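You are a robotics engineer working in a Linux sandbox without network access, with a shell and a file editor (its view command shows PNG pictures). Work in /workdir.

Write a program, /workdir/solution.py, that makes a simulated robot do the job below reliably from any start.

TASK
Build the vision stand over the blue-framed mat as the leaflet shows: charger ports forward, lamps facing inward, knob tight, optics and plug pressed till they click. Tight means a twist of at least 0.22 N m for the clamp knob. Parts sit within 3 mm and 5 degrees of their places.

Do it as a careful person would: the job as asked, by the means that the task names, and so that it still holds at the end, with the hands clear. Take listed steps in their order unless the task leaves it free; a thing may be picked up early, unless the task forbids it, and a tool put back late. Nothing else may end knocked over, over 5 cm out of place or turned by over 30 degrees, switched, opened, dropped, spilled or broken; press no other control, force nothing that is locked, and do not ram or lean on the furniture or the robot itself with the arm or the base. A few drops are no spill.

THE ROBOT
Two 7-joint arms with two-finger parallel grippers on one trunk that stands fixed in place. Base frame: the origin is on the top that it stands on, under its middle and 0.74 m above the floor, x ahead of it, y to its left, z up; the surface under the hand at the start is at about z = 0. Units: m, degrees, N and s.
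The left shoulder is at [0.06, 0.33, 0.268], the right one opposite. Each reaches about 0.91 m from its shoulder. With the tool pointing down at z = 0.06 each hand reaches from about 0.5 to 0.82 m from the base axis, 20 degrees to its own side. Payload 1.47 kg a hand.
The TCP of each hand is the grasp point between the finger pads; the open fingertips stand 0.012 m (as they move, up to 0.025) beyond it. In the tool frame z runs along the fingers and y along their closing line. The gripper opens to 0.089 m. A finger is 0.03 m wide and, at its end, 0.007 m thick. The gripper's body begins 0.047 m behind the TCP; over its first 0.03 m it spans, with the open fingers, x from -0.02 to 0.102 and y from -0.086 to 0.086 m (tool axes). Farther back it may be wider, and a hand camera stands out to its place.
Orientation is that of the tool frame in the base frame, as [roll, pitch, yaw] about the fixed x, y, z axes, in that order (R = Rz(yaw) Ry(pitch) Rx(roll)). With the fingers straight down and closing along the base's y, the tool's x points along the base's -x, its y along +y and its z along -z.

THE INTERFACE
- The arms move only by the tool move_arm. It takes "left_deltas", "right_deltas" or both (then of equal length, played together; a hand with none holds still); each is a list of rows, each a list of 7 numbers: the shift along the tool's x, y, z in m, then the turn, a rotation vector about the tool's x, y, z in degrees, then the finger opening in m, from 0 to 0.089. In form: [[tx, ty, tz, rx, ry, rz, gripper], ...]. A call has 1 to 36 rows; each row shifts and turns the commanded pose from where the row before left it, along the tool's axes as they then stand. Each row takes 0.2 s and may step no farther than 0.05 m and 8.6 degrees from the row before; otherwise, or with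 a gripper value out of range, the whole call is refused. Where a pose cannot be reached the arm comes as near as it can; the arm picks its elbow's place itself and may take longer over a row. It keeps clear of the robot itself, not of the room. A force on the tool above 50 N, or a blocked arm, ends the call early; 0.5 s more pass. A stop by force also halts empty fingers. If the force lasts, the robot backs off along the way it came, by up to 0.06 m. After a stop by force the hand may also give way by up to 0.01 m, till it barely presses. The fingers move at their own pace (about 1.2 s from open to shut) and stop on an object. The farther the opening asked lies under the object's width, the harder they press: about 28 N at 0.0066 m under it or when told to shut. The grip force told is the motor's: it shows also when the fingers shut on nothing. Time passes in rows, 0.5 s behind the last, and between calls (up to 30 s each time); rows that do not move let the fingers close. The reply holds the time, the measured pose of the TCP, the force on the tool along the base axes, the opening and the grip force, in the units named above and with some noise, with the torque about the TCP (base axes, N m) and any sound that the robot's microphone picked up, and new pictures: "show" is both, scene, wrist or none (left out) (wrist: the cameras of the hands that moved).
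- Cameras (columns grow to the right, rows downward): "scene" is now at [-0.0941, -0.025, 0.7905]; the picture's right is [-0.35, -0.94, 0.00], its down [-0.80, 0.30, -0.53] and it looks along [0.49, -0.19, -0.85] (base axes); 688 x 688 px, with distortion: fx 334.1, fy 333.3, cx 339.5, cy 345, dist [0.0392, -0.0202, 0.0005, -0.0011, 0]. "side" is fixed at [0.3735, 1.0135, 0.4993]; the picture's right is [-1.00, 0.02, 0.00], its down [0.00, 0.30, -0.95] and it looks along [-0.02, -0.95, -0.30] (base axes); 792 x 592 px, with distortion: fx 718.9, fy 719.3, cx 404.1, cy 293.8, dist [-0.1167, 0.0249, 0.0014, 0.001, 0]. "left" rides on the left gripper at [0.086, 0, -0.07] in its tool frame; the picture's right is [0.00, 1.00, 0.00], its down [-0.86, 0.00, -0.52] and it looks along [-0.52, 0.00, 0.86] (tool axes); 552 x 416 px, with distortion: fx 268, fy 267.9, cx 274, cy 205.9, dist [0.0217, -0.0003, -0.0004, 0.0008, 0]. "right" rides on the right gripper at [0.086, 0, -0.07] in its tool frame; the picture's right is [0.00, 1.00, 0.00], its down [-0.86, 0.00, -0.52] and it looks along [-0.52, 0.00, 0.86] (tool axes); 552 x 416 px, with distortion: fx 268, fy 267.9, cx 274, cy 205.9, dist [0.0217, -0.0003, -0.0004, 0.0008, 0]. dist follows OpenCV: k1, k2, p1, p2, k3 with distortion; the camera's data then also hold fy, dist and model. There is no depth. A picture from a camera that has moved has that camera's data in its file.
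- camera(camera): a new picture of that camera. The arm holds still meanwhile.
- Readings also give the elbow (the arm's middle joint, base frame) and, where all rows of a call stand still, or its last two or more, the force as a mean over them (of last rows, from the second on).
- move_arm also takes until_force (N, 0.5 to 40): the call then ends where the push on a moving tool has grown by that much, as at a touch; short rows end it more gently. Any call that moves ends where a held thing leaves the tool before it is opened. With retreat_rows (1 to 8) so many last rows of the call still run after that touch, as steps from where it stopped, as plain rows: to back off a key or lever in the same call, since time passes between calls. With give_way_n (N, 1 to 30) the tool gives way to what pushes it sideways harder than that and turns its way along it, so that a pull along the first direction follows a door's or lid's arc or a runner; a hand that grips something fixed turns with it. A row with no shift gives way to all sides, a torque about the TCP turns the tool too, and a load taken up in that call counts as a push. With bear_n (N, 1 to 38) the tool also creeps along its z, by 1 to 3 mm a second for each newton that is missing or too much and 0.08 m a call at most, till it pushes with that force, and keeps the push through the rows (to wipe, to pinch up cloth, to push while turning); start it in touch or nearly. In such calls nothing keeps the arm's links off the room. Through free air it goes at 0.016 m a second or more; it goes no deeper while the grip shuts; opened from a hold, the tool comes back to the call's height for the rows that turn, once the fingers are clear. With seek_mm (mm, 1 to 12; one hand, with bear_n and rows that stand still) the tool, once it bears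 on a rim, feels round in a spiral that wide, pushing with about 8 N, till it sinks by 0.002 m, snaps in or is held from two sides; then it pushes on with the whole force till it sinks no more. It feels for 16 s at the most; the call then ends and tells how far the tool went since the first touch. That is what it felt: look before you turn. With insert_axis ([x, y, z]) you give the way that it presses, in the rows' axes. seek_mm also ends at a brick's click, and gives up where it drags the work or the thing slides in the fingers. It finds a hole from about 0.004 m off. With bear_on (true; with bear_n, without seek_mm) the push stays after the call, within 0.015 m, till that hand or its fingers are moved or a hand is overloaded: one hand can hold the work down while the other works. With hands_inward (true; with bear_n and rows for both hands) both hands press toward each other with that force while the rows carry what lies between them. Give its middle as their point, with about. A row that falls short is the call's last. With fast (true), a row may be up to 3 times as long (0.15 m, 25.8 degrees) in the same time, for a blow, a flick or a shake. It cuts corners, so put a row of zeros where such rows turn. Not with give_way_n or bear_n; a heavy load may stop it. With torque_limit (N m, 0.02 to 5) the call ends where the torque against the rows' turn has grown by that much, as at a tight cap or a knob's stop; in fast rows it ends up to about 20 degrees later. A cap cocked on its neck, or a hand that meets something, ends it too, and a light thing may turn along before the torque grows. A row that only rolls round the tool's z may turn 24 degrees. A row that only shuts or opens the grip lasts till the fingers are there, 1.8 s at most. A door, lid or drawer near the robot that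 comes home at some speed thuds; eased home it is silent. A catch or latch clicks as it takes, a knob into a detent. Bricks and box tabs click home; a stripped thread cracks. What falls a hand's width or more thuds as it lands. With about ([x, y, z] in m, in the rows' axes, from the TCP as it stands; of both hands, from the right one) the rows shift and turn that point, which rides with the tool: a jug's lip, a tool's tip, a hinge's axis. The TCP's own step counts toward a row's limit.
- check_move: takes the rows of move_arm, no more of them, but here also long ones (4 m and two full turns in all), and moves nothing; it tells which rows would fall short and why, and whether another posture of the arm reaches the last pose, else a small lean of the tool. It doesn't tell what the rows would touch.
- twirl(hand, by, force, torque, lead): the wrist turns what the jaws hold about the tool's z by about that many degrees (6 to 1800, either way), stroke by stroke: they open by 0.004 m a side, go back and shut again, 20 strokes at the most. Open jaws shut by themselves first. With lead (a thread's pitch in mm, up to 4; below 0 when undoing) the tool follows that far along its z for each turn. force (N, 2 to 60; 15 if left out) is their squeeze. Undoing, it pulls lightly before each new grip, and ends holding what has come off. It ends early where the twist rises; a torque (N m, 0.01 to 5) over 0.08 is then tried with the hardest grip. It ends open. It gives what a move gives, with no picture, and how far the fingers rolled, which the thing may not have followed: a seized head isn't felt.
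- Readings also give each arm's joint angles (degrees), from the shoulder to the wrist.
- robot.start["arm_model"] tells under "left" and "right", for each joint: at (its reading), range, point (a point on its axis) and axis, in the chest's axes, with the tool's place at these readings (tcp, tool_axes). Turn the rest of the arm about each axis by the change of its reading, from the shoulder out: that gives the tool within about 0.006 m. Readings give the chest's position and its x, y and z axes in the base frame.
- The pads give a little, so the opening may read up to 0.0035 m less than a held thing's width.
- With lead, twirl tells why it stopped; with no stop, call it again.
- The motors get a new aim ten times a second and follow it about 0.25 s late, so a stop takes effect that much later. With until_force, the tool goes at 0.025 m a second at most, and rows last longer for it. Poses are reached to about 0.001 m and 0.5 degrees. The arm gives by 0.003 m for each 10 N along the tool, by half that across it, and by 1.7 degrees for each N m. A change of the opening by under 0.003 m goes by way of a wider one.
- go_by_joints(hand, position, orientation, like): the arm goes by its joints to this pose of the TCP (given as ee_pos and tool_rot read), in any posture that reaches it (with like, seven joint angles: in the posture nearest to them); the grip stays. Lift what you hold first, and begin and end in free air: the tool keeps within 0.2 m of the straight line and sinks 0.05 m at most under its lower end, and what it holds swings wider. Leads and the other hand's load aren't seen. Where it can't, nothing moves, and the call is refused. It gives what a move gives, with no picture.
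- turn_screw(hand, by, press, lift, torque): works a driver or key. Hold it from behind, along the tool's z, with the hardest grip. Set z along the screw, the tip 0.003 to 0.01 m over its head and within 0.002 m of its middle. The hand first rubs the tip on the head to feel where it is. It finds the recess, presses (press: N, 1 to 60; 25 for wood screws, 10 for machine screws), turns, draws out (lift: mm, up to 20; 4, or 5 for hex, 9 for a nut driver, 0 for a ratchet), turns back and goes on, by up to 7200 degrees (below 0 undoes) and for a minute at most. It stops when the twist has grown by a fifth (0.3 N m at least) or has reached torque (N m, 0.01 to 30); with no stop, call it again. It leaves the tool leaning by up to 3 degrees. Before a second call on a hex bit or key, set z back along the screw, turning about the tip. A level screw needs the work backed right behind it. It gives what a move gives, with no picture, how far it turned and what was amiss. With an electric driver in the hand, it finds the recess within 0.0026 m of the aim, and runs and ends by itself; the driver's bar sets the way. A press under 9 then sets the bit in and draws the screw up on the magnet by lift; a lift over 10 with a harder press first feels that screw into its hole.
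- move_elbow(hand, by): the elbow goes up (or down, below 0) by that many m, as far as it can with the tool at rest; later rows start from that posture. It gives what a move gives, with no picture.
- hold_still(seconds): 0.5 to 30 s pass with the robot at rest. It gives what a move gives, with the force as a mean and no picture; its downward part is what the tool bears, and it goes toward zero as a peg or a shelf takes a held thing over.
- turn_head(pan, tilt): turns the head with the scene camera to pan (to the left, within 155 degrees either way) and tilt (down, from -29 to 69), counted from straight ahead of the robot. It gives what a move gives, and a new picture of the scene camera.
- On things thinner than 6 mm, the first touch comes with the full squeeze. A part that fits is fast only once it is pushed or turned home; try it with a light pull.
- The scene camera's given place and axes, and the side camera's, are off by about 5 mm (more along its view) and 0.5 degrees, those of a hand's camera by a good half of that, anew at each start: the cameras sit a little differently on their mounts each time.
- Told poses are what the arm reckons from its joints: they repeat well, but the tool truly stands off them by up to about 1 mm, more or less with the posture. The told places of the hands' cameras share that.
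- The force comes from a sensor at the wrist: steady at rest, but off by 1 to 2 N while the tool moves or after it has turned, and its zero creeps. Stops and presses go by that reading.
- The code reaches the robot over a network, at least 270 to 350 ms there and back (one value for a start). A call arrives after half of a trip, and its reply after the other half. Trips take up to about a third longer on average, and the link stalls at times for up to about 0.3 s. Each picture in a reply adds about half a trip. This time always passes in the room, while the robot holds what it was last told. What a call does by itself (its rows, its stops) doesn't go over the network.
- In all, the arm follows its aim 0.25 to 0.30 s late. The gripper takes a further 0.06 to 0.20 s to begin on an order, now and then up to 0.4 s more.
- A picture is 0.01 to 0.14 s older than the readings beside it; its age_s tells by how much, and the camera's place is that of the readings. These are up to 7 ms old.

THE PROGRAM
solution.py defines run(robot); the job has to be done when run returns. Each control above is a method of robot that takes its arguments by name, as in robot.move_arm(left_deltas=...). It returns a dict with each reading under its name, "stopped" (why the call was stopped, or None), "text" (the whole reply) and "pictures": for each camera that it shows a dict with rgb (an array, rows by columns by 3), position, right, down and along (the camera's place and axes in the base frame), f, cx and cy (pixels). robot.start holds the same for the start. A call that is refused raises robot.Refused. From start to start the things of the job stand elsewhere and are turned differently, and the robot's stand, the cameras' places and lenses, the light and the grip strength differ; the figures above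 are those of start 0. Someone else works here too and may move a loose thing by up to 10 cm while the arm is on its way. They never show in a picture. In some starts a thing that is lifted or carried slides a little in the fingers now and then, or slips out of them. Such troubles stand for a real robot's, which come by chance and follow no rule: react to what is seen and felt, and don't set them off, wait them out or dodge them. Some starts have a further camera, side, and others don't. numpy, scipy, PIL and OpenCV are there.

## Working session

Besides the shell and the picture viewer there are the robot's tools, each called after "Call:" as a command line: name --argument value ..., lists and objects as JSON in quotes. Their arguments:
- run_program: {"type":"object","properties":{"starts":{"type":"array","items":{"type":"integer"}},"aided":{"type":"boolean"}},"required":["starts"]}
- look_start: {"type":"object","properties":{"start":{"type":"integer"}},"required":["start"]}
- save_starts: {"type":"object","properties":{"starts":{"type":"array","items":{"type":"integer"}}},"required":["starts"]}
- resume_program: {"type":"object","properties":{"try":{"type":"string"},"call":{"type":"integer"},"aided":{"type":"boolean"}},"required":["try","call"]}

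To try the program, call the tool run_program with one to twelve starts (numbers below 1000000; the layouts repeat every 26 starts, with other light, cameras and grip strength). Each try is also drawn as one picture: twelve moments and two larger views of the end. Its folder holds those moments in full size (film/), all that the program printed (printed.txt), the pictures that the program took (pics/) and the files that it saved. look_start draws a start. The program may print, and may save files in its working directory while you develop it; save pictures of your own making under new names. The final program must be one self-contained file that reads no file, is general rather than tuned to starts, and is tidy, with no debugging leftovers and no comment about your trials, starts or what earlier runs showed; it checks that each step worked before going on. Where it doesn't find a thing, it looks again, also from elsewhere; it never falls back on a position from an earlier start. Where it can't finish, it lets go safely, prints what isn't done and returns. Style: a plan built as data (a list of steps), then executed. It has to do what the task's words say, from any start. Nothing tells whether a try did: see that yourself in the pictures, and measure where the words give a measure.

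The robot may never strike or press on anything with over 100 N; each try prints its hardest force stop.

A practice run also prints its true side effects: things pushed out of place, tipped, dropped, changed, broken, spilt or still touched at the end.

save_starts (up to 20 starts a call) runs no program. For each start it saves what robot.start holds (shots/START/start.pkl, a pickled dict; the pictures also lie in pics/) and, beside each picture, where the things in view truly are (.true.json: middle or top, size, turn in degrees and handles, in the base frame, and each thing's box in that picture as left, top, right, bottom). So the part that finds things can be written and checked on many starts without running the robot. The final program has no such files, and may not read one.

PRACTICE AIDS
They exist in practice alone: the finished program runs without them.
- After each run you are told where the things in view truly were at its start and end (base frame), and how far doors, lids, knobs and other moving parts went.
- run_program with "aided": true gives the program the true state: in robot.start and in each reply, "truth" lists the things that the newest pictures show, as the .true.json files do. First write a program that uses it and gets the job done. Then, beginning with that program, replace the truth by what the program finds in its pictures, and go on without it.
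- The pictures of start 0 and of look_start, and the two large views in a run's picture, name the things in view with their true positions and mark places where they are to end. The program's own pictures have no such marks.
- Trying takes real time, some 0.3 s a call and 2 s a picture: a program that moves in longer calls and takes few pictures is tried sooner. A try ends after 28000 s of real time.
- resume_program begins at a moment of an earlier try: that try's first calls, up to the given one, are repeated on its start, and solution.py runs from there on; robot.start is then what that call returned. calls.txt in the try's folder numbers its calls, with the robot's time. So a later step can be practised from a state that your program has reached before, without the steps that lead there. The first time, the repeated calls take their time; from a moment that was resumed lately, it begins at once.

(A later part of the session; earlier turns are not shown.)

```bash
cd /workdir && cat src/50_motion.py src/36_kit.py mk.sh dev/spy.py dev/rs.py dev/e18.py
```

```text
# ---------------------------------------------------------------- moving the arms

REST = np.array([-115.0, -30, 0, 125, 0, 85, 0])


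class Trouble(Exception):
    """Something that was tried did not work. The weight tells how much that speaks against trying it again."""
    weight = 1.5


class Blocked(Trouble):
    """An arm could not go where it was sent."""
    weight = 5.0


class OutOfReach(Blocked):
    """An arm would have come too near the robot itself, or to the end of a joint."""


class Rethink(Trouble):
    """A part is not quite as the move was planned for."""
    weight = 0.3


class Plane:
    """All that lies below the x-y plane of a pose."""

    def __init__(self, T):
        self.T = T

    def distance(self, points):
        return (points - self.T[:3, 3]) @ self.T[:3, 2]


class Room:
    """What an arm must keep off: all below a floor, the wall behind the table, and a cloud of points."""

    def __init__(self, points, wall, floor):
        self.tree, self.wall, self.floor = cKDTree(points), wall, floor

    def distance(self, points, limit):
        nearest = np.minimum(self.tree.query(points, distance_upper_bound=limit)[0], limit)
        return np.min([nearest, points[..., 2] - self.floor, self.wall.distance(points)], 0)


def gaps(a, b):
    """The gap between each sphere of a (n, i, 4) and each of b (n, j, 4)."""
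    squares = (np.sum(a[..., :3] ** 2, -1)[..., None] + np.sum(b[..., :3] ** 2, -1)[..., None, :]
               - 2 * a[..., :3] @ transposed(b[..., :3]))
    return np.sqrt(np.maximum(squares, 0)) - a[..., 3, None] - b[..., None, :, 3]


def wrist_flip(q):
    """0 for postures with the wrist the usual way round, else the way in which it is rolled over."""
    return np.sign(q[..., 4]) * ((q[..., 5] < 0) & (abs(q[..., 4]) > 90))


@lru_cache(40)
def sparse_cloud(shape):
    return thinned(np.r_[shape.creases[0], shape.skin[0]], 14 * MM)


class Arm:
    """One arm: its readings, its clearances and its moves."""
    SELF_GAP, NEIGHBOUR_GAP, ROOM_GAP, TOOL_GAP = 14 * MM, 44 * MM, 20 * MM, 14 * MM
    PACE = np.array([1.0, 1.0, 0.8, 0.8, 0.6, 0.6, 0.4])
    HAND = LIMB_LINKS[:, None] == 6
    OWN_GAPS = np.select([HAND & (LIMB_LINKS == 0), LIMB_LINKS[:, None] + HAND - LIMB_LINKS >= 3],
                         [NEIGHBOUR_GAP, SELF_GAP], -np.inf)

    def __init__(self, robot, name, sounds):
        self.robot, self.name, self.sounds = robot, name, sounds
        self.chain = Chain(robot.start['arm_model'][name], robot.start['chest position'])
        self.foot = Body(ARM_FOOT, pose(self.chain.shoulder * [1, 1, 0]))
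        self.mount = Mount()
        self.other = None
        self.load = None
        self.opening = OPEN
        self.reckoning = pose()
        self.way_in = []
        self.read(robot.start)
        self.waiting = self.spheres(self.q)[0]

    def read(self, reply):
        position, angles, self.q, self.force, self.torque = (
            np.array(reply[f'{self.name}_{key}'], float)
            for key in ('ee_pos', 'tool_rot', 'joint angles', 'contact_force', 'ft_torque'))
        self.told = pose(position, Rotation.from_euler('xyz', angles, degrees=True).as_matrix())
        self.width = reply[f'{self.name}_gripper_width']
        if reply.get('heard'):
            self.sounds.append(reply['heard'])
        return reply

    @property
    def holding(self):
        """Whether something keeps the fingers from closing as far as they were told to."""
        return self.width > self.opening + 2.5 * MM

    @property
    def T(self):
        """The tool's pose, in agreement with the place told for its camera in the last picture."""
        return self.told @ self.reckoning

    def picture(self, *poses):
        """Go straight through the poses, if any, and take a picture at rest."""
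        if poses:
            self.glide(*poses)
        data = self.play(self.still(1), show='wrist')['pictures'][self.name]
        self.reckoning = inverse(self.told) @ camera_pose(data) @ inverse(HAND_CAMERA)
        spheres = np.r_[self.spheres(self.q)[0, LIMB_LINKS < 5], self.neighbours]
        return Picture(data, self.mount, spheres, Body(fingers_shape(round(self.width, 3)), self.T))

    # Clearances

    def spheres(self, q):
        origins, axes = self.chain.frames(q)
        middles = origins[:, LIMB_LINKS] + np.einsum('nkij,kj->nki', axes[:, LIMB_LINKS], LIMB_BEADS[:, :3])
        return np.insert(middles, 3, LIMB_BEADS[:, 3], 2)

    @property
    def neighbours(self):
        """The mast, and the other arm where it waits while this one works."""
        return np.r_[self.other.waiting, MAST_BEADS]

    def from_foot(self, T):
        """The level way to that pose from the nearer of the two arms' feet."""
        return min(((T - arm.foot.T)[:3, 3] * [1, 1, 0] for arm in (self, self.other)), key=np.linalg.norm)

    def limb_slack(self, q, room):
        """For each posture, how much more room the links have than they need."""
        own = self.spheres(q)
        limbs = own[:, (LIMB_LINKS > 0) & (LIMB_LINKS < 6)]
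        return np.min([(gaps(own, own) - self.OWN_GAPS).min((1, 2)),
                       gaps(own, self.neighbours).min((1, 2)) - self.NEIGHBOUR_GAP,
                       (room.distance(limbs[..., :3], 0.09) - limbs[..., 3]).min(1) - self.ROOM_GAP], 0)

    def tool_slack(self, positions, rotations, room, opening=None, load=None):
        """For each tool pose, how much more room the gripper and its load have than they need."""
        points = sparse_cloud(gripper_shape(round(opening or self.width, 2)))
        load = load or self.load
        if load:
            points = np.r_[points, apply(load.T, sparse_cloud(load.shape))]
        points = points @ transposed(rotations) + positions[..., None, :]
        return room.distance(points, 0.03).min(-1) - self.TOOL_GAP

    def slack(self, q, room):
        origins, axes = self.chain.frames(q)
        return np.minimum(self.limb_slack(q, room), self.tool_slack(origins[:, 6], axes[:, 6], room))

    def trace(self, q, poses, room, leeway=0.0):
        """The posture that the arm ends in if its tool goes through the poses, or None if it cannot."""
        path = [q]
        for T in poses[::-3][::-1]:
            path.append(self.chain.follow(path[-1], T))
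            if path[-1] is None or abs(path[-1] - path[-2]).max() > 60:
                return None
        return path[-1] if self.limb_slack(np.array(path), room).min() > -leeway else None

    def postures(self, poses, room, flip=None):
        """Postures at the first pose from which the tool can go on through the others, the best first.

        Each comes with a measure of its awkwardness.
        """
        options = self.chain.postures(poses[-1], 7.0)
        options = options if flip is None else options[wrist_flip(options) == flip]
        if not len(options):
            return
        slack = self.limb_slack(options, room)
        ends = np.minimum(options - self.chain.low, self.chain.high - options)
        awkward = (2 * ramp(slack, 0.02, 0) + np.sum(ramp(ends, 20, 0) ** 2, 1) + ramp(options[:, 3], 55, 25)
                   + 0.5 * ramp(abs(options[:, 1]), 12, 0) + 0.5 * ramp(abs(options[:, 5]), 15, 0)
                   + 2 * ramp(options[:, 3], 155, 172) + 2 * ramp(options[:, 1], -55, -90)
                   + ramp(abs(options[:, 0]), 115, 160) + np.sum((options[:, [2, 4]] / 120) ** 2, 1))
        travel = np.linalg.norm((options - self.q) * self.PACE, axis=1) / 250
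        for index in [i for i in np.argsort(awkward + travel) if slack[i] > 0][:12:2]:
            if (q := self.trace(options[index], poses[-2::-1], room)) is not None:
                yield q, awkward[index] + 2 * ramp(self.limb_slack(q, room)[0], 0.016, 0)

    # Moves through free air

    def route(self, goal, room):
        """Postures that lead to the goal along clear straight lines of the joints, or None."""
        floor = np.minimum(self.slack(np.array([self.q, goal]), room) - MM, 0)

        def clear(a, b):
            line = np.linspace(a, b, 2 + int(np.linalg.norm((b - a) * self.PACE) / 2))
            nearness = [ramp(np.linalg.norm((line - end) * self.PACE, axis=1), 25, 8) for end in (self.q, goal)]
            needed = np.min(floor[:, None] * nearness, 0)
            return all(np.all(self.slack(line[part], room) >= needed[part])
                       for part in (slice(len(line) // 2 % 5, None, 5), slice(None)))

        def raised(q):
            way = self.from_foot(T := self.chain.forward(q))
            higher = self.chain.follow(q, pose(0.1 * (EZ if np.linalg.norm(way) > 0.18 else unit(way))) @ T)
            return [[q]] + ([[q, higher]] if higher is not None and clear(q, higher) else [])

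        def nearest(tree, q):
            return min(tree, key=lambda branch: np.linalg.norm((branch[-1] - q) * self.PACE))

        def shortened(path):
            if len(path) == 1:
                return []
            skip = next(i for i in range(len(path) - 1, 0, -1) if i == 1 or clear(path[0], path[i]))
            return [path[skip]] + shortened(path[skip:])

        if clear(self.q, goal):
            return [goal]
        trees = raised(self.q), raised(goal)
        for out, back in itertools.product(*trees):
            if len(out + back) > 2 and clear(out[-1], back[-1]):
                return shortened(out + back[::-1])
        random = np.random.default_rng(0)
        for count in range(300):
            aim = self.q + random.random() * (goal - self.q)
            if self.load:
                aim = self.chain.follow(aim, pose(0.08 * (random.normal(size=3) + EZ)) @ self.chain.forward(aim))
            else:
                aim[1:6] += random.random() * (REST[1:6] - aim[1:6])
                aim = np.clip(aim + random.normal(size=7) * (6 + count / 12), self.chain.low + 15, self.chain.high - 15)
            if aim is None or self.slack(aim, room)[0] < 0:
                continue
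            branches = [nearest(tree, aim) for tree in trees]
            reached = [clear(branch[-1], aim) for branch in branches]
            if all(reached):
                return shortened(branches[0] + [aim] + branches[1][::-1])
            for tree, branch in itertools.compress(zip(trees, branches), reached):
                tree.append(branch + [aim])
        return None

    def legs(self, a, b):
        """Cut a line of the joints into legs on which the tool keeps near a straight line."""
        tcp = self.chain.frames(np.linspace(a, b, 9))[0][:, 6]
        bulge = np.linalg.norm(tcp - np.linspace(tcp[0], tcp[-1], 9), axis=1).max()
        if bulge < 0.12 and tcp[:, 2].min() > min(tcp[0, 2], tcp[-1, 2]) - 0.03:
            return [b]
        return self.legs(a, (a + b) / 2) + self.legs((a + b) / 2, b)

    def swing(self, q):
        """Go to a posture by the joints or, if that is refused, along the tool's path."""
        T = self.chain.forward(q)
        angles = Rotation.from_matrix(T[:3, :3]).as_euler('xyz', degrees=True)
        try:
            reply = self.read(self.robot.go_by_joints(
                hand=self.name, position=T[:3, 3].tolist(), orientation=angles.tolist(), like=q.tolist()))
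        except self.robot.Refused:
            line = np.linspace(self.q, q, 2 + int(abs(q - self.q).max() / 12))
            return self.glide(*map(self.chain.forward, line[1:]), step=0.04, swing=8.0)
        if reply['stopped']:
            raise Blocked(f'the {self.name} arm was stopped: {reply["stopped"]}')

    def back_off(self, room):
        """Take the tool a little farther from the robot, if there is room for that."""
        T = pose(0.06 * unit(self.from_foot(self.T))) @ self.T
        if self.tool_slack(T[:3, 3], T[:3, :3], room) > 0:
            self.glide(T)

    def travel(self, goal, room):
        """Go to a posture by a clear route, which is planned anew where the arm has strayed from it.

        Tells whether the tool got there.
        """
        for _ in range(4):
            route = self.route(goal, room)
            if route is None:
                break
            try:
                for q in [q for a, b in itertools.pairwise([self.q] + route) for q in self.legs(a, b)]:
                    self.swing(q)
                    if abs(self.spheres(q) - self.spheres(self.q)).max() > 0.03:
                        break
            except OutOfReach:
                self.back_off(room)
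            if close(self.T, self.chain.forward(goal), 0.012, 4):
                return True
        return False

    def park(self, room):
        for _ in range(2):
            if abs(self.q - REST).max() > 20:
                with suppress(Blocked):
                    self.travel(REST, room)
        self.waiting = self.spheres(self.q)[0]

    # Straight moves

    def rows(self, *poses, step=0.02, swing=6.0):
        """Rows that lead from where the tool is through the poses."""
        rows = []
        for a, b in itertools.pairwise((self.T, *poses)):
            distance, angle = apart(a, b)
            count = int(max(1, np.ceil(distance / step), np.ceil(angle / swing)))
            whole = step_of(inverse(a) @ b)
            for i in range(count):
                row = step_of(inverse(nudge(whole * i / count)) @ nudge(whole * (i + 1) / count))
                rows.append([*row[:3].tolist(), *np.degrees(row[3:]).tolist(), self.opening])
        return rows

    def still(self, count):
        return [[0.0] * 6 + [self.opening]] * count

    def play(self, rows, **options):
        for first in range(0, len(rows), 36):
            reply = self.read(self.robot.move_arm(**{f'{self.name}_deltas': rows[first:first + 36]}, **options))
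            if reply['stopped']:
                break
            if 'out of reach' in reply['text']:
                raise OutOfReach(f'the {self.name} arm cannot reach that far')
        return reply

    def glide(self, *poses, rest=0, **pace):
        if stopped := self.play(self.rows(*poses, **pace) + self.still(rest))['stopped']:
            raise Blocked(f'the {self.name} arm was stopped: {stopped}')

    def feel(self, *poses, force, step):
        """Go slowly through the poses till the tool meets something."""
        self.play(self.rows(*poses, step=step), until_force=force)

    def inch(self, way):
        """Shift the tool's aim by a small step, given in the base frame, and let the force settle."""
        self.play([[*(way @ self.T[:3, :3]).tolist(), 0.0, 0.0, 0.0, self.opening]] + self.still(2))

    def withdraw(self):
        """Go back up the way that the tool came down."""
        way, self.way_in = [T for T in self.way_in[::-1] if T[2, 3] > self.T[2, 3] + 0.012], []
        if way:
            self.glide(shift(z=0.01) @ self.T, *way)

    def grip(self, opening):
        self.opening = float(np.clip(opening, 0, OPEN))
        self.play(self.still(3))


@dataclass(eq=False)
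class Kind:
    """A kind of part. Its shape stands on z = 0, turned as it is in the finished stand."""
    name: str
    colour: str
    sides: int  # In how many turns about its upright axis it is the same; 0 if it is round.
    handle: Prism  # Where the pads may bear on it.
    shape: Shape

    @cached_property
    def patch(self):
        """The points that show the kind's colour."""
        points, normals, colours = self.shape.skin
        return points[(colours == self.colour) & (normals[:, 2] > -0.5)]

    def attitudes(self, tilts):
        """Rotations that cover the ways in which the part can lie at these tilts."""
        step = 15 if self.shape.radius > 0.035 else 30
        period = 360 // self.sides if self.sides else 1
        return np.array([turn(EZ, yaw) @ turn(EY, tilt) @ turn(EZ, roll) for tilt in tilts
                         for yaw in range(0, 360 if tilt % 180 else period, step)
                         for roll in range(0, period if tilt % 180 else 1, 30)])


PEGS = {colour: Kind(f'{colour} peg', colour, 0, rod(16, 12, 29.5), Shape(
    rod(8, 0, 12, 'grey'), rod(16, 12, 29.5, colour), spacing=1.5)) for colour in PEG_HOLES}
NEST = Kind('part nest', 'dark', 2, Prism((62, 60), 0, 16), Shape(
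    Prism((62, 60), 0, 16, 'dark'), Prism((53, 55), 8, 16), rod(8.2, 0, 8, at=(18, 0)), rod(8.2, 0, 8, at=(-18, 0))))
CHARGER = Kind('charger', 'white', 1, Prism((50, 52), 4, 30, corner=7), Shape(
    Prism((50, 52), 0, 4, 'any', corner=7), Prism((50, 52), 4, 26.5, 'blue', corner=7),
    Prism((50, 52), 26.5, 30, 'white', corner=7),
    prints=[Prism((6, 30), 29, 31, 'line', (3, 0)), Prism((4, 16), 29, 31, 'line', (-7, 0)),
            *(Prism((2, 8), 6, 21, 'grey', (-25, y)) for y in (-10, 10))]))
LAMP = Kind('side lamp', 'orange', 1, Prism((54, 16), 40.3, 63.7, corner=1.5), Shape(
    Prism((16, 10), 0, 12, 'any'), Prism((20, 14), 12, 40.3, 'dark', corner=1),
    Prism((54, 15.8), 40.3, 63.7, 'orange', corner=1.5), Prism((47, 0.4), 43.7, 60.3, 'grey', (0, 8.1))))
COLUMN = Kind('column', 'line', 4, Prism((30, 30), 100, 129.7), Shape(
    Prism((30, 30), 0, 129.7, 'grey'), Prism((30.2, 6), 2, 128, 'line'), Prism((6, 30.2), 2, 128, 'line'),
    Prism((20, 20), 129.7, 146.5, 'grey'), rod(7.6, 146.5, 168.5, 'any')))
BOOM = Kind('camera arm', 'blue', 1, Prism((40, 39.4), 0, 11.2, at=(-40, 0)), Shape(
    Prism((65.4, 65.4), 0, 11.2, 'blue', (-113, 0)), Prism((61, 39.2), 0, 11.2, 'blue', (-50, 0)),
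    Prism((39.4, 39.4), 0, 18.2, 'blue'), rod(51.6, 0, 11.2, at=(-113, 0)), rod(12.4, 0, 11.2, at=(-48, 0)),
    Prism((21.8, 21.8), 0, 18.2)))
COLLAR = Kind('clamp collar', 'brass', 0, rod(26, 0, 10), Shape(
    rod(26, 0, 10, 'brass'), rod(9.2, 0, 10), rod(12.6, 9, 10), spacing=1.5))
KNOB = Kind('clamp knob', 'red', 0, rod(34, 5, 22), Shape(
    rod(28, 0, 5, 'red'), rod(34, 5, 22, 'red'), rod(8.6, 0, 22), spacing=1.5))
PIN = Kind('purple pin', 'purple', 0, rod(17, 16, 37.5), Shape(
    rod(12, 0, 16, 'brass'), rod(17, 16, 24, 'purple'), rod(17, 24, 29, 'brass'), rod(17, 29, 37.5, 'purple'),
    spacing=1.5))
RING = Kind('ring light', 'white', 0, rod(58, 15.5, 27), Shape(
    rod(50, 0, 15.5, 'grey'), rod(58, 15.5, 18.5, 'grey'), rod(58, 18.5, 24, 'dark'), rod(58, 24, 27, 'white'),
    rod(31, 0, 27)))
LENS = Kind('lens', 'dark', 0, rod(36, 22, 36), Shape(
    rod(30, 0, 12, 'dark'), rod(30, 12, 14.5, 'grey'), rod(30, 14.5, 22, 'dark'), rod(36, 22, 36, 'dark'),
    rod(25, 36, 41.7, 'grey')))
CAMERA = Kind('camera', 'yellow', 0, rod(44, 6, 37), Shape(
    rod(44, 0, 6, 'dark'), rod(44, 6, 14, 'yellow'), rod(44, 14, 18, 'dark'), rod(44, 18, 37, 'yellow'),
    rod(11.5, 25, 37), rod(26, 0, 6)))
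PLUG = Kind('radio plug', 'green', 0, rod(14, 19, 33), Shape(
    rod(10, 0, 9, 'grey'), rod(16, 9, 19, 'grey'), rod(14, 19, 33, 'green'), rod(10.4, 33, 35, 'green'), spacing=1.5))
# The kinds whose outline does not tell which way round they are.
TWO_FACED = NEST, CHARGER, LAMP
# The kinds that make up the stack at the end of the camera arm.
OPTICS = RING, LENS, CAMERA, PLUG


# ---------------------------------------------------------------- the plan

@dataclass(eq=False)
class Step:
    """One step of the leaflet: a part goes straight down to its seat on its host."""
    kind: Kind
    host: Kind | None  # None is the base plate.
    seat: tuple  # x, y and z in mm, then the turn in degrees, in the host's frame.
    depth: float  # How many mm above its seat the part can first meet the host.
    finish: str = 'rest'


PLAN = [
    *(Step(PEGS[colour], None, (*hole, -12, 0), 12) for colour, hole in PEG_HOLES.items()),
    Step(NEST, None, (0, 0, 0, 0), 4.5),
    Step(CHARGER, NEST, (0, 0, 8, 0), 8),
    Step(LAMP, None, (0, 93, -12, 180), 12),
    Step(LAMP, None, (0, -93, -12, 0), 12),
    Step(COLUMN, None, (113, 0, 0, 0), 41.5),
    Step(BOOM, COLUMN, (0, 0, 130, 0), 17),
    Step(COLLAR, COLUMN, (0, 0, 149, 0), 20),
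    Step(KNOB, COLUMN, (0, 0, 159, 0), 10, 'screw'),
    Step(PIN, BOOM, (-48, 0, -4, 0), 16, 'click'),
    Step(RING, BOOM, (-113, 0, -4.7, 0), 15.5, 'click'),
    Step(LENS, RING, (0, 0, 5, 0), 22, 'click'),
    Step(CAMERA, LENS, (0, 0, 36, 0), 6, 'click'),
    Step(PLUG, CAMERA, (0, 0, 28, 0), 9, 'click'),
]
KIT = [step.kind for step in PLAN]


#!/bin/bash
cd /workdir; cat src/*.py "$@" > solution.py; python3 -m py_compile solution.py; date
import time as _time, pickle as _pickle
np.set_printoptions(precision=2,suppress=True,linewidth=200)
_LOG=open('log.txt','w')
def log(*a): print(*a,file=_LOG,flush=True)
class Spy:
    def __init__(s,robot): s._r=robot; s.start=robot.start; s.Refused=robot.Refused; s.n=0; s.t0=_time.time(); s.truth=robot.start.get('truth'); s.last=robot.start; s.inside=0
    def __getattr__(s,name):
        def call(**kw):
            s.n+=1; t=_time.time()
            h=kw.get('hand') or kw.get('camera') or ('left' if 'left_deltas' in kw else 'right')
            opts={k:v for k,v in kw.items() if k not in('hand','camera','left_deltas','right_deltas','position','orientation','like')}
            rows=kw.get(h+'_deltas')
            head=f'  #{s.n} {name} {h[0]} '+(f'{len(rows)}r ' if rows else '')+(str(opts) if opts else '')
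            try: o=getattr(s._r,name)(**kw)
            except s.Refused as e: log(head,'REFUSED',np.array(kw.get('like',[])),e); s.n-=1; raise
            s.inside+=_time.time()-t
            if 'truth' in o and o['truth']: s.truth=o['truth']
            notes=[l for l in o['text'].split('\n') if not l.startswith(('left_','right_','chest','head','clock','left joints allow','right joints allow','truth','taken'))]
            if h+'_ee_pos' in o:
                s.last=o
                dq=' dq%.0f'%abs(np.array(kw['like'])-o[h+'_joint angles']).max()+' q'+str(np.round(o[h+'_joint angles']).astype(int)) if 'like' in kw else ''
                log(head,'t',o['clock'],'p',np.array(o[h+'_ee_pos'])*1000,'F',np.array(o[h+'_contact_force']),'M',np.array(o[h+'_ft_torque']),'w',round(o[h+'_gripper_width']*1000,1),o[h+'_grip_force'],dq,*notes)
            else: log(head,*[n[:300] for n in notes])
            return o
        return call
def slim(p):
    return dict(rgb=p.rgb,K=p.K,size=p.size,told=p.told,error=p.mount.error,spheres=p.spheres,hand=getattr(p,'hand',None),width=getattr(p,'width',None),tool=p.fingers.T if p.fingers else None,tag=getattr(p,'tag',None),q=getattr(p,'q',None),n=getattr(p,'n',None),extra=getattr(p,'extra',None))
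import traceback as _tb, cProfile as _cp, resource as _res
_PF=open('p.pks','wb'); _N=[0]
def dump(**d): _pickle.dump(d,_PF); _PF.flush()
_pic=Arm.picture
def _picture(self,*a,**k):
    p=_pic(self,*a,**k); p.hand=self.name; p.width=self.width; p.q=self.q; p.n=self.robot.n; p.id=_N[0]; _N[0]+=1; dump(**slim(p),truth=self.robot.truth); log('    pic',p.id); return p
Arm.picture=_picture
_cal=Bench.calibrate
def _calibrate(self,arm,pictures):
    ok=_cal(self,arm,pictures); dump(plate=self.plate.T,hand=arm.name,error=arm.mount.error); return ok
Bench.calibrate=_calibrate
def guarded(f):
    def run(robot):
        robot=Spy(robot); pr=_cp.Profile()
        if PROFILE: pr.enable()
        try: f(robot)
        except Exception as e: log(_tb.format_exc()); print('CRASH',repr(e)[:150])
        if PROFILE: pr.disable(); pr.dump_stats('prof')
        print(round(_time.time()-robot.t0),round(robot.inside),'cpu',round(_time.process_time()),'MB',_res.getrusage(0).ru_maxrss//1000,_time.strftime('%X'))
    return run
PROFILE=False
run=guarded(run)
def truth_near(robot,part):
    ts=[t for t in robot.truth or [] if part.kind.name.split()[-1] in t['name'].split()[-1]]
    if not ts: return ''
    t=min(ts,key=lambda t:np.linalg.norm(part.middle-t['centre'])); return 'TRUE',t['centre'],t['yaw'],t['tilt'],t['foot_top_z']
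def truth_in_hand(robot,held,arm):
    t=truth_near(robot,held)
    return t and ('TRUE',np.round((np.array(t[1])-held.middle)@arm.T[:3,:3]*1e3,1),t[3])
def note(picture,tag,part):
    dump(id=picture.id,tag=tag,extra=[(part.kind.name,part.T)]); return ''

import pickle
def restore(robot,run,nbuilt):
    """Builder as it was in an earlier run at the resumed call"""
    robot.start.setdefault('arm_model',pickle.load(open('/workdir/shots/%d/start.pkl'%(int(run.split('start')[1])%26),'rb'))['arm_model'])
    B=Builder(robot); fh=open('/workdir/runs/'+run+'/p.pks','rb'); pics=[]; A={a.name:a for a in B.arms}
    while True:
        try: d=pickle.load(fh)
        except Exception: break
        if 'rgb' in d:
            if len(pics)<18:
                p=Picture.__new__(Picture); p.__dict__.update({k:v for k,v in d.items() if k not in('error','tool')}); p.mount=A[d['hand']].mount; p.fingers=Body(fingers_shape(round(d['width'],3)),d['tool']); pics.append(p)
        elif 'plate' in d: B.plate=Body(PLATE,d['plate']); A[d['hand']].mount.error=d['error']; B.calibrated.append(A[d['hand']])
    for st in PLAN[:nbuilt]: B.built[st]=Part(st.kind.shape,B.goal(st),st.kind)
    B.loose=find_parts(B.missing(),pics,B.table_points(),[B.plate]+B.furniture())
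    B.active=max(B.arms,key=lambda a:abs(a.q-REST).max())
    for a in B.arms: a.opening=a.width; a.waiting=a.spheres(REST)[0]
    return B

@guarded
def run(robot):
    B=restore(robot,'020_start7',13)
    for st in PLAN[13:]: B.carry_out(st)
    B.stand_back()
```

```bash
cd /workdir && cat src/60_bench.py src/70_grasp.py
```

```text
# ---------------------------------------------------------------- the workplace as seen

def views(target, distance, azimuths, slants):
    """Camera poses that look at the target toward these azimuths, slanted so far from straight down."""
    return [pose(target) @ turn(EZ, azimuth + 90) @ turn(EX, 180 - slant) @ shift(z=-distance)
            for slant in slants for azimuth in azimuths]


class Bench:
    """Both arms, and what is known of the workplace."""

    def __init__(self, robot):
        self.robot, self.sounds = robot, []
        self.arms = left, right = Arm(robot, 'left', self.sounds), Arm(robot, 'right', self.sounds)
        left.other, right.other = right, left
        self.plate = self.active = None
        self.calibrated, self.blocked_views = [], []
        self.loose, self.built, self.mistakes, self.last_seen = [], {}, [], {}
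        self.things, self.set_aside = np.zeros((0, 3)), set()

    def furniture(self):
        return ([Body(shape, self.plate.T @ T) for shape, T in FURNITURE]
                + [Body(MAST_FOOT, pose())] + [arm.foot for arm in self.arms])

    def bodies(self):
        return [self.plate] + self.furniture() + self.loose + list(self.built.values())

    def others(self, part):
        return [body for body in self.bodies() if body is not part]

    def clutter(self):
        """The points of things that are none of the known bodies."""
        known = cKDTree(np.vstack([body.cloud[:, :2] for body in self.bodies()]))
        return self.things[known.query(self.things[:, :2])[0] > 7 * MM]

    def fitted(self, kind):
        """The part of that kind in the stand; for None, the base plate."""
        return next((part for part in self.built.values() if part.kind is kind), self.plate)

    def goal(self, step):
        """The pose that the step's part is to get."""
        return self.fitted(step.host).T @ pose(np.array(step.seat[:3]) * MM) @ turn(EZ, step.seat[3])

    def missing(self):
        """The kinds of the parts that are neither built in nor known to lie somewhere."""
        return list((Counter(KIT) - Counter(part.kind for part in [*self.loose, *self.built.values()])).elements())

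    def forget(self, part):
        self.things = self.clutter()
        self.last_seen[part.kind] = part.middle
        self.loose.remove(part)

    def floor(self, load=None):
        """The height under which a loose part may be anywhere."""
        held = [load] + [arm.load for arm in self.arms]
        kinds = {step.kind for step in PLAN if step not in self.built} - {part.kind for part in held if part}
        return max([0.07] + [kind.shape.high[2] + 6 * MM for kind in kinds])

    def room(self, low=False):
        """The room for passing over the table or, if low, for reaching down to it."""
        points = [body.cloud for body in self.bodies()]
        if not low:
            points += [apply(self.plate.T @ pose(BERTH) @ T, shape.cloud) for shape, T in FURNITURE]
        return Room(np.vstack(points), Plane(self.plate.T @ WALL), 0.012 if low else self.floor())

    def look(self, eyes, arms=None, ease=1.0):
        """A picture from the first of these camera poses that one of the arms takes with ease, or None."""
        room = self.room()
        for eye in eyes:
            T = eye @ inverse(HAND_CAMERA)
            if self.arms[0].tool_slack(T[:3, 3], T[:3, :3], room, OPEN) < 0 or any(
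                    close(eye, other, 0.08, 40) for other in self.blocked_views):
                continue
            options = [(*posture, arm) for arm in arms or self.calibrated
                       for posture in itertools.islice(arm.postures([T], room), 1)]
            for q, awkward, arm in sorted(options, key=lambda o: o[1] + 0.4 * (o[2] is not self.active)):
                try:
                    if awkward < ease and self.use(arm).travel(q, room):
                        if arm.opening < OPEN:
                            arm.grip(OPEN)
                        return arm.picture()
                except Blocked:
                    self.blocked_views.append(eye)
        return None

    def circle(self, point, distance, azimuth=0.0):
        """Pictures of a point from all round it, as far as the arms can get there."""
        return [picture for side in (45, 135, 225, 315) if (picture := self.look(
            views(point, distance, azimuth + side + np.array([0, -25, 25]), (30, 18, 6)), ease=1.5))]

    def use(self, arm):
        arm.other.park(self.room())
        self.active = arm
        return arm

    def table_points(self):
        """A grid over the part of the table where loose things can be."""
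        grid = lattice(TABLE_LOW, TABLE_HIGH, 0.02)
        points = apply(self.plate.T, grid[(grid[:, 0] < 0.2) | (abs(grid[:, 1]) > 0.21)])
        return points[np.all([body.distance(points) > 0 for body in self.furniture()], 0)]

    def explore(self, pictures, points, interest):
        """Take the picture that adds most to what the pictures show of the points."""
        for picture in pictures:
            near = ramp(np.linalg.norm(points - picture.eye, axis=1), 0.55, 0.35)
            framed = picture.within(picture.project(points))
            interest = interest * (1 - near * (0.25 * framed + 0.4 * picture.shows(points, self.furniture())))
        targets = thinned(points[interest > 0.3 * interest.max()], 0.1)
        eyes = [eye for target in targets for eye in views(target, 0.33, range(0, 360, 45), (15, 35))]

        def gain(eye):
            x, y, z = apply(inverse(eye), points).T
            framed = (abs(x) < 0.95 * z) & (y > -0.7 * z) & (y < 0.3 * z)
            fresh = min([1] + [np.linalg.norm(eye[:3, 3] - picture.eye) for picture in pictures])
            return interest @ (framed * ramp(np.sqrt(x * x + y * y + z * z), 0.55, 0.35)) * ramp(fresh, 0, 0.15)

        return self.look(sorted(eyes, key=gain, reverse=True))

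    def calibrate(self, arm, pictures):
        """Find how the arm's camera sits on its mount, and where the plate is, from views all round it.

        Tells whether the pictures agree on that.
        """
        matches = []
        for picture in pictures:
            poses, _ = stencil_of(PLATE).climb(self.plate.T[None], [picture], (6, 6, 0, 0, 0, 1.5))
            alone = fit(Body(PLATE, poses[0]), [picture], (9, 9, 9, 2, 2, 2), reaches=(6, 4, 2, 2))
            matches.append(Match(Body(PLATE, alone), picture, 2))
        level = shift(*self.plate.T[:2, 3], DECK) @ turn(EZ, heading(self.plate.T[:, 0]))

        def misses(x):
            arm.mount.error = nudge(x[:6])
            return np.concatenate([match.misses(level @ nudge(x[6:])) for match in matches])

        x, weights = np.zeros(12), np.concatenate([match.weights for match in matches]) / 20
        for tolerance in (20, 5, 1, 1):
            x = solve(misses, weights, x, [4 * MM] * 3 + [0.01] * 3 + [0.1, 0.1, 0.5 * MM, 1e-3, 1e-3, 0.1], tolerance)
        log('calibrated', arm.name, len(pictures), np.median(abs(misses(x))), step_of(arm.mount.error) * 1e3)
        if np.median(abs(misses(x))) > 0.6:
            arm.mount.error = pose()
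            return False
        self.plate = Body(PLATE, level @ nudge(x[6:]))
        return True

    def search(self, places, pictures, count):
        """Bring up to date what is known to be at the places, from these pictures and more, up to the count."""
        x, y, _ = apply(inverse(self.plate.T), places).T
        interest = 0.05 + ramp(y, 0.48, 0.36) * ramp(x, -0.4, -0.3)
        while len(pictures) < count and (picture := self.explore(pictures, places, interest)):
            pictures = pictures + [picture]
        for part in [part for part in self.loose if among(part.middle[None], places)[0]]:
            others = self.others(part)
            if len(best_views(part.cloud, pictures, others)) > 1 and settle(part, pictures, others).rating < SURE:
                self.forget(part)
        self.things = np.r_[self.things[~among(self.things, places)], find_clutter(pictures, places)]
        found = find_parts(self.missing(), pictures, places, self.bodies(), self.mistakes)
        log('found', len(pictures), [(p.kind.name, round(p.rating, 2), np.round(p.middle * 1e3), round(p.tilt)) for p in found])
        self.loose += found

    def search_round(self, point, reach):
        places = self.table_points()
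        places = places[np.linalg.norm((places - point)[:, :2], axis=1) < reach]
        if len(places):
            self.search(places, self.circle(point * [1, 1, 0], 0.33), 4)

    def study(self, part):
        """The part as it is seen from close by and from all round."""
        others = self.others(part)
        pictures = self.circle(part.middle, self.floor() + 0.16, heading(part.T[:, 0]))
        pictures += part.pictures[:max(3 - len(pictures), 0)]
        options = [settle(part, pictures, others)]
        if options[0].rating < 0.55 or part.tilt > 1:
            options += find_parts([part.kind], pictures, part.cloud, others, self.mistakes)
        seen = oriented(max(options, key=lambda option: option.rating), pictures, others)
        log('study', part.kind.name, len(pictures), [round(o.rating, 2) for o in options], np.round(seen.off(part.T), 4), round(seen.tilt), seen.middle * 1e3, truth_near(self.robot, seen))
        return replace(seen, studied=True)

    def locate(self, kind):
        """A loose part of that kind. If none is known for sure, it is sought where it was, then everywhere."""
        searches = [lambda: self.search_round(self.last_seen.get(kind, self.plate.middle), 0.16),
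                    lambda: self.search(self.table_points(), [], 11)]
        while True:
            part = max((part for part in self.loose if part.kind is kind), key=lambda part: part.rating, default=None)
            if part and not part.studied and (part.rating < 0.5 or part.tilt > 1 or kind in TWO_FACED):
                seen = self.study(part)
                self.forget(part)
                (self.loose if seen.rating > LEAST_RATING else self.mistakes).append(seen)
            elif part and (part.rating > SURE or not searches):
                return part
            elif searches:
                searches.pop(0)()
            else:
                raise Trouble(f'the {kind.name} is not to be found')

    def sight_plate(self):
        """The base plate as the first pictures show it, or else as the head sees it when it looks round."""
        pictures = [Picture(self.robot.start['pictures'][name], Mount()) for name in ('scene', 'left', 'right')]
        for pan, tilt in ((0, 55), (-30, 50), (30, 50), (-10, 65), (0, 45)):
            if plate := find_plate(pictures):
                return plate
            pictures = [Picture(self.robot.turn_head(pan=pan, tilt=tilt)['pictures']['scene'], Mount())]
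        raise Trouble('the base plate is not to be found')

    def survey(self):
        """Find the plate, calibrate the cameras of both hands on it, and find the loose parts."""
        self.plate = self.sight_plate()
        overview = []
        for (ease, distance), arm in itertools.product(((1.0, 0.32), (3.0, 0.36)), self.arms):
            if arm not in self.calibrated:
                middle = self.plate.T[:3, 3]
                azimuths = heading(middle - self.use(arm).chain.shoulder) + np.array([0, -20, 20, -40, 40])
                pictures = [picture for aside, slant in ((-80, 25), (0, 42), (80, 25), (170, 15)) if (
                    picture := self.look(views(middle, distance, azimuths + aside, slant + np.array([0, 10, -10])),
                                         [arm], ease))]
                if len(pictures) >= 3 and self.calibrate(arm, pictures):
                    overview += pictures
                    self.calibrated.append(arm)
        if not self.calibrated:
            raise Trouble('neither hand gets a good view of the base plate')
        self.search(self.table_points(), overview, len(overview) + 10)


# ---------------------------------------------------------------- choosing grasps

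AZIMUTHS = range(0, 360, 15)
PITCHES = (0, 15, -15, 30, -30, 45, -45, 60, -60, 90, -90, 75, -75, 110, -110, 135, -135, 180)
# How far the pads sit aside of the handle's middle, and how far their tips pass it.
OFFSETS = np.mgrid[-0.015:0.0151:0.002 * 1.25, 0:1, -0.006:0.0201:0.002].reshape(3, -1).T
LEAST_GAP = 2.5 * MM
OVERTRAVEL = 2.5 * MM  # Left free under the fingers where they are to press a part in.
TABLE = Plane(shift(z=0.6 * MM))
KEEP_OUT = Shape(rod(140, 0, 200, 'any'), spacing=10)


def slackness(face):
    """For each of OFFSETS, how poorly a pad holds a face, whose points are given in the tool's axes."""
    x, _, z = np.moveaxis(face - OFFSETS[:, None], -1, 0)
    inside = np.min([PAD_WIDTH * MM / 2 - abs(x), -z, PAD_LENGTH * MM + z], 0)
    weights = ramp(inside, 0, MM) + 1e-9
    weights /= weights.sum(1, keepdims=True)
    spread = np.sqrt(np.maximum(weights @ np.sum(face ** 2, 1) - np.sum((weights @ face) ** 2, 1), 0))
    cost = (2 * ramp(spread, 4.2 * MM, MM) + 1.5 * ramp(inside.max(1), 13 * MM, 3 * MM)
            + abs(OFFSETS[:, 0]) / 0.02 + abs(OFFSETS[:, 2] - 0.01) / 0.05)
    return np.where(inside.max(1) > 2.4 * MM, cost, np.inf)


@dataclass(frozen=True)
class Grasp:
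    """A way to hold a kind of part by its handle: round its axis by the azimuth, leaning from it by the pitch."""
    kind: Kind
    azimuth: int
    pitch: int
    exact = True

    @property
    def width(self):
        return round(2 * self.kind.handle.half[int(self.azimuth % 180 == 0)], 4)

    @cache
    def frame(self):
        """The middle of what is held, with the tool's axes, in the part's frame."""
        handle = self.kind.handle
        return (shift(*handle.at, (handle.bottom + handle.top) / 2) @ turn(EZ, self.azimuth) @ DOWN
                @ turn(EY, self.pitch))

    def tool(self, offset=(0, 0, 0)):
        """The tool's pose in the part's frame."""
        return self.frame() @ pose(offset - tip_reach(self.width) * EZ)

    def twins(self):
        """The grasps that the part's symmetry makes the same as this one."""
        period = 360 // self.kind.sides if self.kind.sides else AZIMUTHS.step
        return [replace(self, azimuth=azimuth) for azimuth in range(self.azimuth % period, 360, period)]

    def faces(self):
        handle = self.kind.handle
        flat, half = handle.half[int(self.azimuth % 180 != 0)] - handle.corner, (handle.top - handle.bottom) / 2
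        face = np.mgrid[-flat:flat + 1e-6:MM, 0:1, -half:half + 1e-6:MM].reshape(3, -1).T
        return [apply(turn(EY, -self.pitch), face)]

    @lru_cache(600)
    def looseness(self):
        """For each of OFFSETS, how poorly the pads hold; infinite where the gripper is in the part's way."""
        clear = clearance(self.tool(), self.width + 2 * LEAST_GAP, Body(self.kind.shape, pose()), OFFSETS)
        return np.where(clear > 0, np.mean([slackness(face) for face in self.faces()], 0), np.inf)


@dataclass(frozen=True)
class Pinch(Grasp):
    """A hold from straight above on whatever the pads meet of a part. It may turn the part a little."""
    part: Body
    exact = False

    @cached_property
    def touch(self):
        """The frame of the hold, and the points that each pad meets first in that frame."""
        frame = inverse(self.part.T) @ pose(self.part.cloud.mean(0)) @ turn(EZ, self.azimuth) @ DOWN
        points = apply(inverse(frame), np.r_[self.kind.shape.skin[0], self.kind.shape.creases[0]])
        points = points[abs(points[:, 0]) < PAD_WIDTH * MM / 2]
        faces = [points[side * points[:, 1] > np.max(side * points[:, 1]) - 1.5 * MM] for side in (1, -1)]
        middle = np.mean([face.mean(0) for face in faces], 0)
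        return frame @ pose(middle), [(face - middle) * [1, 1, 0] for face in faces]

    @property
    def width(self):
        return round(2 * self.faces()[0][:, 1].max(), 3)

    def frame(self):
        return self.touch[0]

    def faces(self):
        return self.touch[1]

    def twins(self):
        return [self]


def grasps_of(part, yaw):
    kind = part.kind
    grasps = [Grasp(kind, azimuth, pitch) for pitch in PITCHES for azimuth in AZIMUTHS[::6 if kind.sides else 1]]
    pinches = [Pinch(kind, yaw + azimuth, 0, Body(part.shape, part.T)) for azimuth in range(0, 360, 10)]
    return grasps + [pinch for pinch in pinches if pinch.width < OPEN - 2 * LEAST_GAP]


@lru_cache(200)
def gripper_points(opening):
    """Points on the gripper, and how far each must keep off things."""
    fingers, whole = fingers_shape(opening).cloud, thinned(gripper_shape(opening).cloud, 8 * MM)
    points = np.r_[fingers[fingers[:, 2] > -0.025], whole[whole[:, 2] <= -0.025]]
    return points, 0.8 * MM + 6 * MM * ramp(points[:, 2], 0, -0.07)


def clearance(tool, opening, body, offsets=np.zeros((1, 3))):
    """How much more room than it needs the gripper has from the body, at each offset of the tool."""
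    points, margins = gripper_points(opening)
    points, offsets = apply(tool, points), offsets @ tool[:3, :3].T
    near = body.distance(points + offsets.mean(0)) - margins < 0.01 + np.linalg.norm(offsets - offsets.mean(0), axis=1).max()
    return np.min(body.distance(points[near] + offsets[:, None]) - margins[near], 1, initial=0.01)


class Clutter:
    """Points at which things of unknown kinds seem to be."""

    def __init__(self, points):
        self.tree = cKDTree(points)

    def distance(self, points):
        return self.tree.query(points, distance_upper_bound=0.05)[0] - 2 * MM


class Site:
    """A part where it is to be taken up or set down, with all that is round it."""
    exact, onward = True, 0.0

    def __init__(self, part, bodies, bench, cost=0.0):
        self.part, self.bench, self.cost = part, bench, cost
        self.room, self.clutter = bench.surroundings
        self.bodies = part.beside(bodies + [Body(KEEP_OUT, arm.foot.T) for arm in bench.arms], 0.2)
        self.lean, self.crowding, self.paths, self.access = map(cache, (self.lean, self.crowding, self.paths, self.access))

    def lean(self, grasp):
        """How hard the tool's lean makes that grasp here."""
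        _, across, along = self.part.T[2, :3] @ grasp.frame()[:3, :3]
        lean = np.degrees(np.arccos(np.clip(-along, -1, 1)))
        if lean > (66 if grasp.exact else 35) or abs(across) > 0.65:
            return np.inf
        return (lean / 45) ** 2 + lean / 90 + 5 * abs(across) + 0.5 * (not grasp.exact)

    def tightness(self, tool, opening, offsets):
        """For each offset, how hard it is to keep the gripper clear; infinite where it is not."""
        cost = np.zeros(len(offsets))
        for body in (TABLE, self.room.wall, *self.bodies, self.clutter):
            free = np.isfinite(cost)
            if free.any():
                room = clearance(tool, opening, body, offsets[free])
                blocked = 4 if body is self.clutter else np.inf
                cost[free] += np.where(room > 0, ramp(room, 0.01, 0) ** 3, blocked)
        return cost

    def crowding(self, grasp):
        """For each of OFFSETS, how hard that grasp is here."""
        cost = grasp.twins()[0].looseness() / 2 + self.lean(grasp)
        free = np.isfinite(cost)
        cost[free] += self.tightness(self.part.T @ grasp.tool(), grasp.width + 2 * LEAST_GAP, OFFSETS[free])
        return cost

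    def opening(self, grasp, index):
        """How wide the fingers can open here."""
        openings = [round(min(grasp.width + 2 * gap, OPEN), 4) for gap in (0.007, 0.005, 0.0035, LEAST_GAP)]
        costs = [self.tightness(self.part.T @ grasp.tool(), opening, OFFSETS[[index]])[0] for opening in openings]
        return next(opening for opening, cost in zip(openings, costs) if cost <= costs[-1] + 0.3)

    def paths(self, grasp, index):
        """Ways from free air down to the grasp: straight, or slanting in toward the nearest arm's foot."""
        def path(slant):
            return [pose(lift * EZ + max(lift - 0.02, 0) * slant * unit(away)) @ tool for lift in lifts[::-1]]

        def clear(slant):
            offsets = (inverse(tool) @ path(slant))[:-1, :3, 3]
            swept = self.part.cloud[::5] + offsets[:-1, None] @ tool[:3, :3].T
            return all(clearance(tool, grasp.width + 2 * LEAST_GAP, body, offsets).min() > 0
                       and not (slant and body.distance(swept).min() < 3 * MM)
                       for body in (self.room.wall, *self.bodies))

        tool = self.part.T @ grasp.tool(OFFSETS[index])
        away = self.bench.arms[0].from_foot(tool)
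        lifts = np.arange(0, max(self.bench.floor(self.part) + 0.02 - self.part.cloud[:, 2].min(), 0.07) + 0.02, 0.02)
        slants = (0, 0.4, 0.9) if np.linalg.norm(away) > 0.15 else (0.7, 0.35, 0)
        return [path(slant) for slant in slants if clear(slant)]

    def access(self, arm, flip, grasp, index):
        """The arm's way down to the grasp: how awkward it is, and its poses."""
        for path in self.paths(grasp, index):
            for _, awkward in arm.postures(path, self.room, flip):
                return awkward, path
        return np.inf, None


class Seat(Site):
    """A part's place in the stand. With a lift, it is let go that far above it, once it has found the way in."""

    def __init__(self, step, part, bench, lift):
        cost = (1 if step.finish == 'rest' else 3) + lift / (2 * step.depth * MM) if lift else 0
        height = lift or -OVERTRAVEL * (step.finish == 'click')
        super().__init__(part.at(shift(z=height) @ bench.goal(step)), bench.others(part), bench, cost)
        self.step, self.lift = step, lift


class Spare(Site):
    """A free place, from which a part can be taken to one of its seats with another grasp."""

    def __init__(self, part, T, bench, seats):
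        moved = part.at(T)
        facing = max(unit(arm.foot.middle - moved.middle)[:2] @ T[:2, 2] for arm in bench.calibrated)
        super().__init__(moved, bench.others(part), bench, 4 + moved.tilt / 12 - 2 * facing)
        self.seats, self.exact = seats, angle_between(moved.top_side, part.top_side) > 1

    @cached_property
    def onward(self):
        """How much harder than allowed for it is to go on from here."""
        move = choose_move(self, self.seats, [], 4 + self.cost)
        return (max(move.cost + 1.5 - self.cost, 0) if move else 8) if self.seats else 0


def spares(part, bench, seats=()):
    """Sites at the roomiest places on the table or the plate, for the part as it lies or turned toward upright."""
    places = bench.table_points()
    places[:, 2] = DECK * (bench.plate.distance(places + DECK / 2 * EZ) < 0)
    taken = np.vstack([body.cloud for body in bench.others(bench.plate)]
                      + [bench.clutter(), apply(bench.plate.T, PLATE.creases[0][PLATE.creases[3] != 'blue'])])
    room = cKDTree(taken[:, :2]).query(places[:, :2])[0] - part.shape.radius
    x, y, _ = apply(inverse(bench.plate.T), places).T
    reaches = np.array([np.linalg.norm(places - arm.foot.T[:3, 3], axis=1) for arm in bench.calibrated])
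    merit = (np.where(places[:, 2] > 0, ramp(room, 0.005, 0.025), ramp(room, 0.01, 0.06))
             * ramp(x, -0.34, -0.26) * ramp(x, 0.2, 0.1) * ramp(y, -0.3, -0.22) * ramp(y, 0.42, 0.34)
             * np.sum(ramp(reaches, 0.2, 0.32) * ramp(reaches, 0.7, 0.6), 0) ** 0.5)
    sideways = [turn(EY, 90) @ turn(EZ, roll) for roll in range(0, 360 // (part.kind.sides or 4), 90)]
    attitudes = [pose(rotation=levelled(part).T[:3, :3])] + [pose()] * (part.tilt > 40) + sideways * (part.tilt > 130)
    sites = []
    while merit.max() > 0 and len(sites) < 3:
        place = places[merit.argmax()]
        merit = merit * (np.linalg.norm(places - place, axis=1) > 0.12)
        poses = [pose(place) @ turn(EZ, yaw) @ T @ pose(-part.shape.middle) for T in attitudes
                 for yaw in range(0, 360 if part.kind.sides or abs(T[2, 2]) < 0.9 else 1, 45)]
        sites.append([Spare(part, T, bench, seats) for T in stencil_of(part.shape).standing(np.array(poses), place[2])])
    return sum(sites, [])


@dataclass
class Move:
    """One arm takes a part from one site to another. The two grasps are the same to a symmetric part."""
    cost: float
    arm: Arm
    flip: int
    index: int
    source: Site
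    take: Grasp
    target: Site
    give: Grasp

    @property
    def start(self):
        """The pose in which the tool takes hold."""
        return self.source.part.T @ self.take.tool(OFFSETS[self.index])


def choose_move(source, targets, failed, limit):
    """The easiest move from the source to one of the targets, or None.

    A move is chosen in stages, each of which turns a guessed cost into a known one. Every round takes the
    most hopeful move of each stage one stage further. The longer the search, the less it insists on the best.
    """
    def takes():
        for take in grasps_of(source.part, heading(source.bench.plate.T[:, 0])):
            yield source.lean(take) + min(target.cost for target in targets) + 2.2, gives(take)

    def gives(take):
        for target in targets:
            for give in take.twins() if take.exact or not target.exact else ():
                yield source.crowding(take).min() + target.lean(give) + target.cost + 1.7, hands(take, target, give)

    def hands(take, target, give):
        costs = source.crowding(take) + target.crowding(give) + target.cost
        for arm, flip in itertools.product(source.bench.calibrated, (0, 1, -1)):
            move = Move(costs.min() + abs(flip), arm, flip, costs.argmin(), source, take, target, give)
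            yield move.cost + 1.2, reaches(move, [(source, take), (target, give)])

    def reaches(move, ends):
        (site, grasp), *rest = ends
        tool = site.part.T @ grasp.tool(OFFSETS[move.index])
        move.cost += sum(weight for arm, T, weight in failed if arm is move.arm and close(tool, T, 0.02, 20))
        move.cost += site.access(move.arm, move.flip, grasp, move.index)[0]
        yield move.cost + 0.6 * len(rest), reaches(move, rest) if rest else sequel(move)

    def sequel(move):
        move.cost += move.target.onward
        yield move.cost, move

    queues, order = [[(0, 0, takes())] if targets else [], [], [], [], [], [], [(limit, 0, None)]], itertools.count(1)
    while True:
        effort = sum(site.access.cache_info().misses + site.crowding.cache_info().misses / 3
                     for site in (source, *targets))
        cost, _, best = queues[-1][0]
        bound = cost / (1 + effort / 500) if best else cost
        if not any(queue and queue[0][0] < bound for queue in queues[:-1]):
            return best
        for queue, following in itertools.pairwise(queues):
            if queue and queue[0][0] < bound:
                for estimate, choice in heapq.heappop(queue)[2]:
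                    heapq.heappush(following, (estimate, next(order), choice))
```

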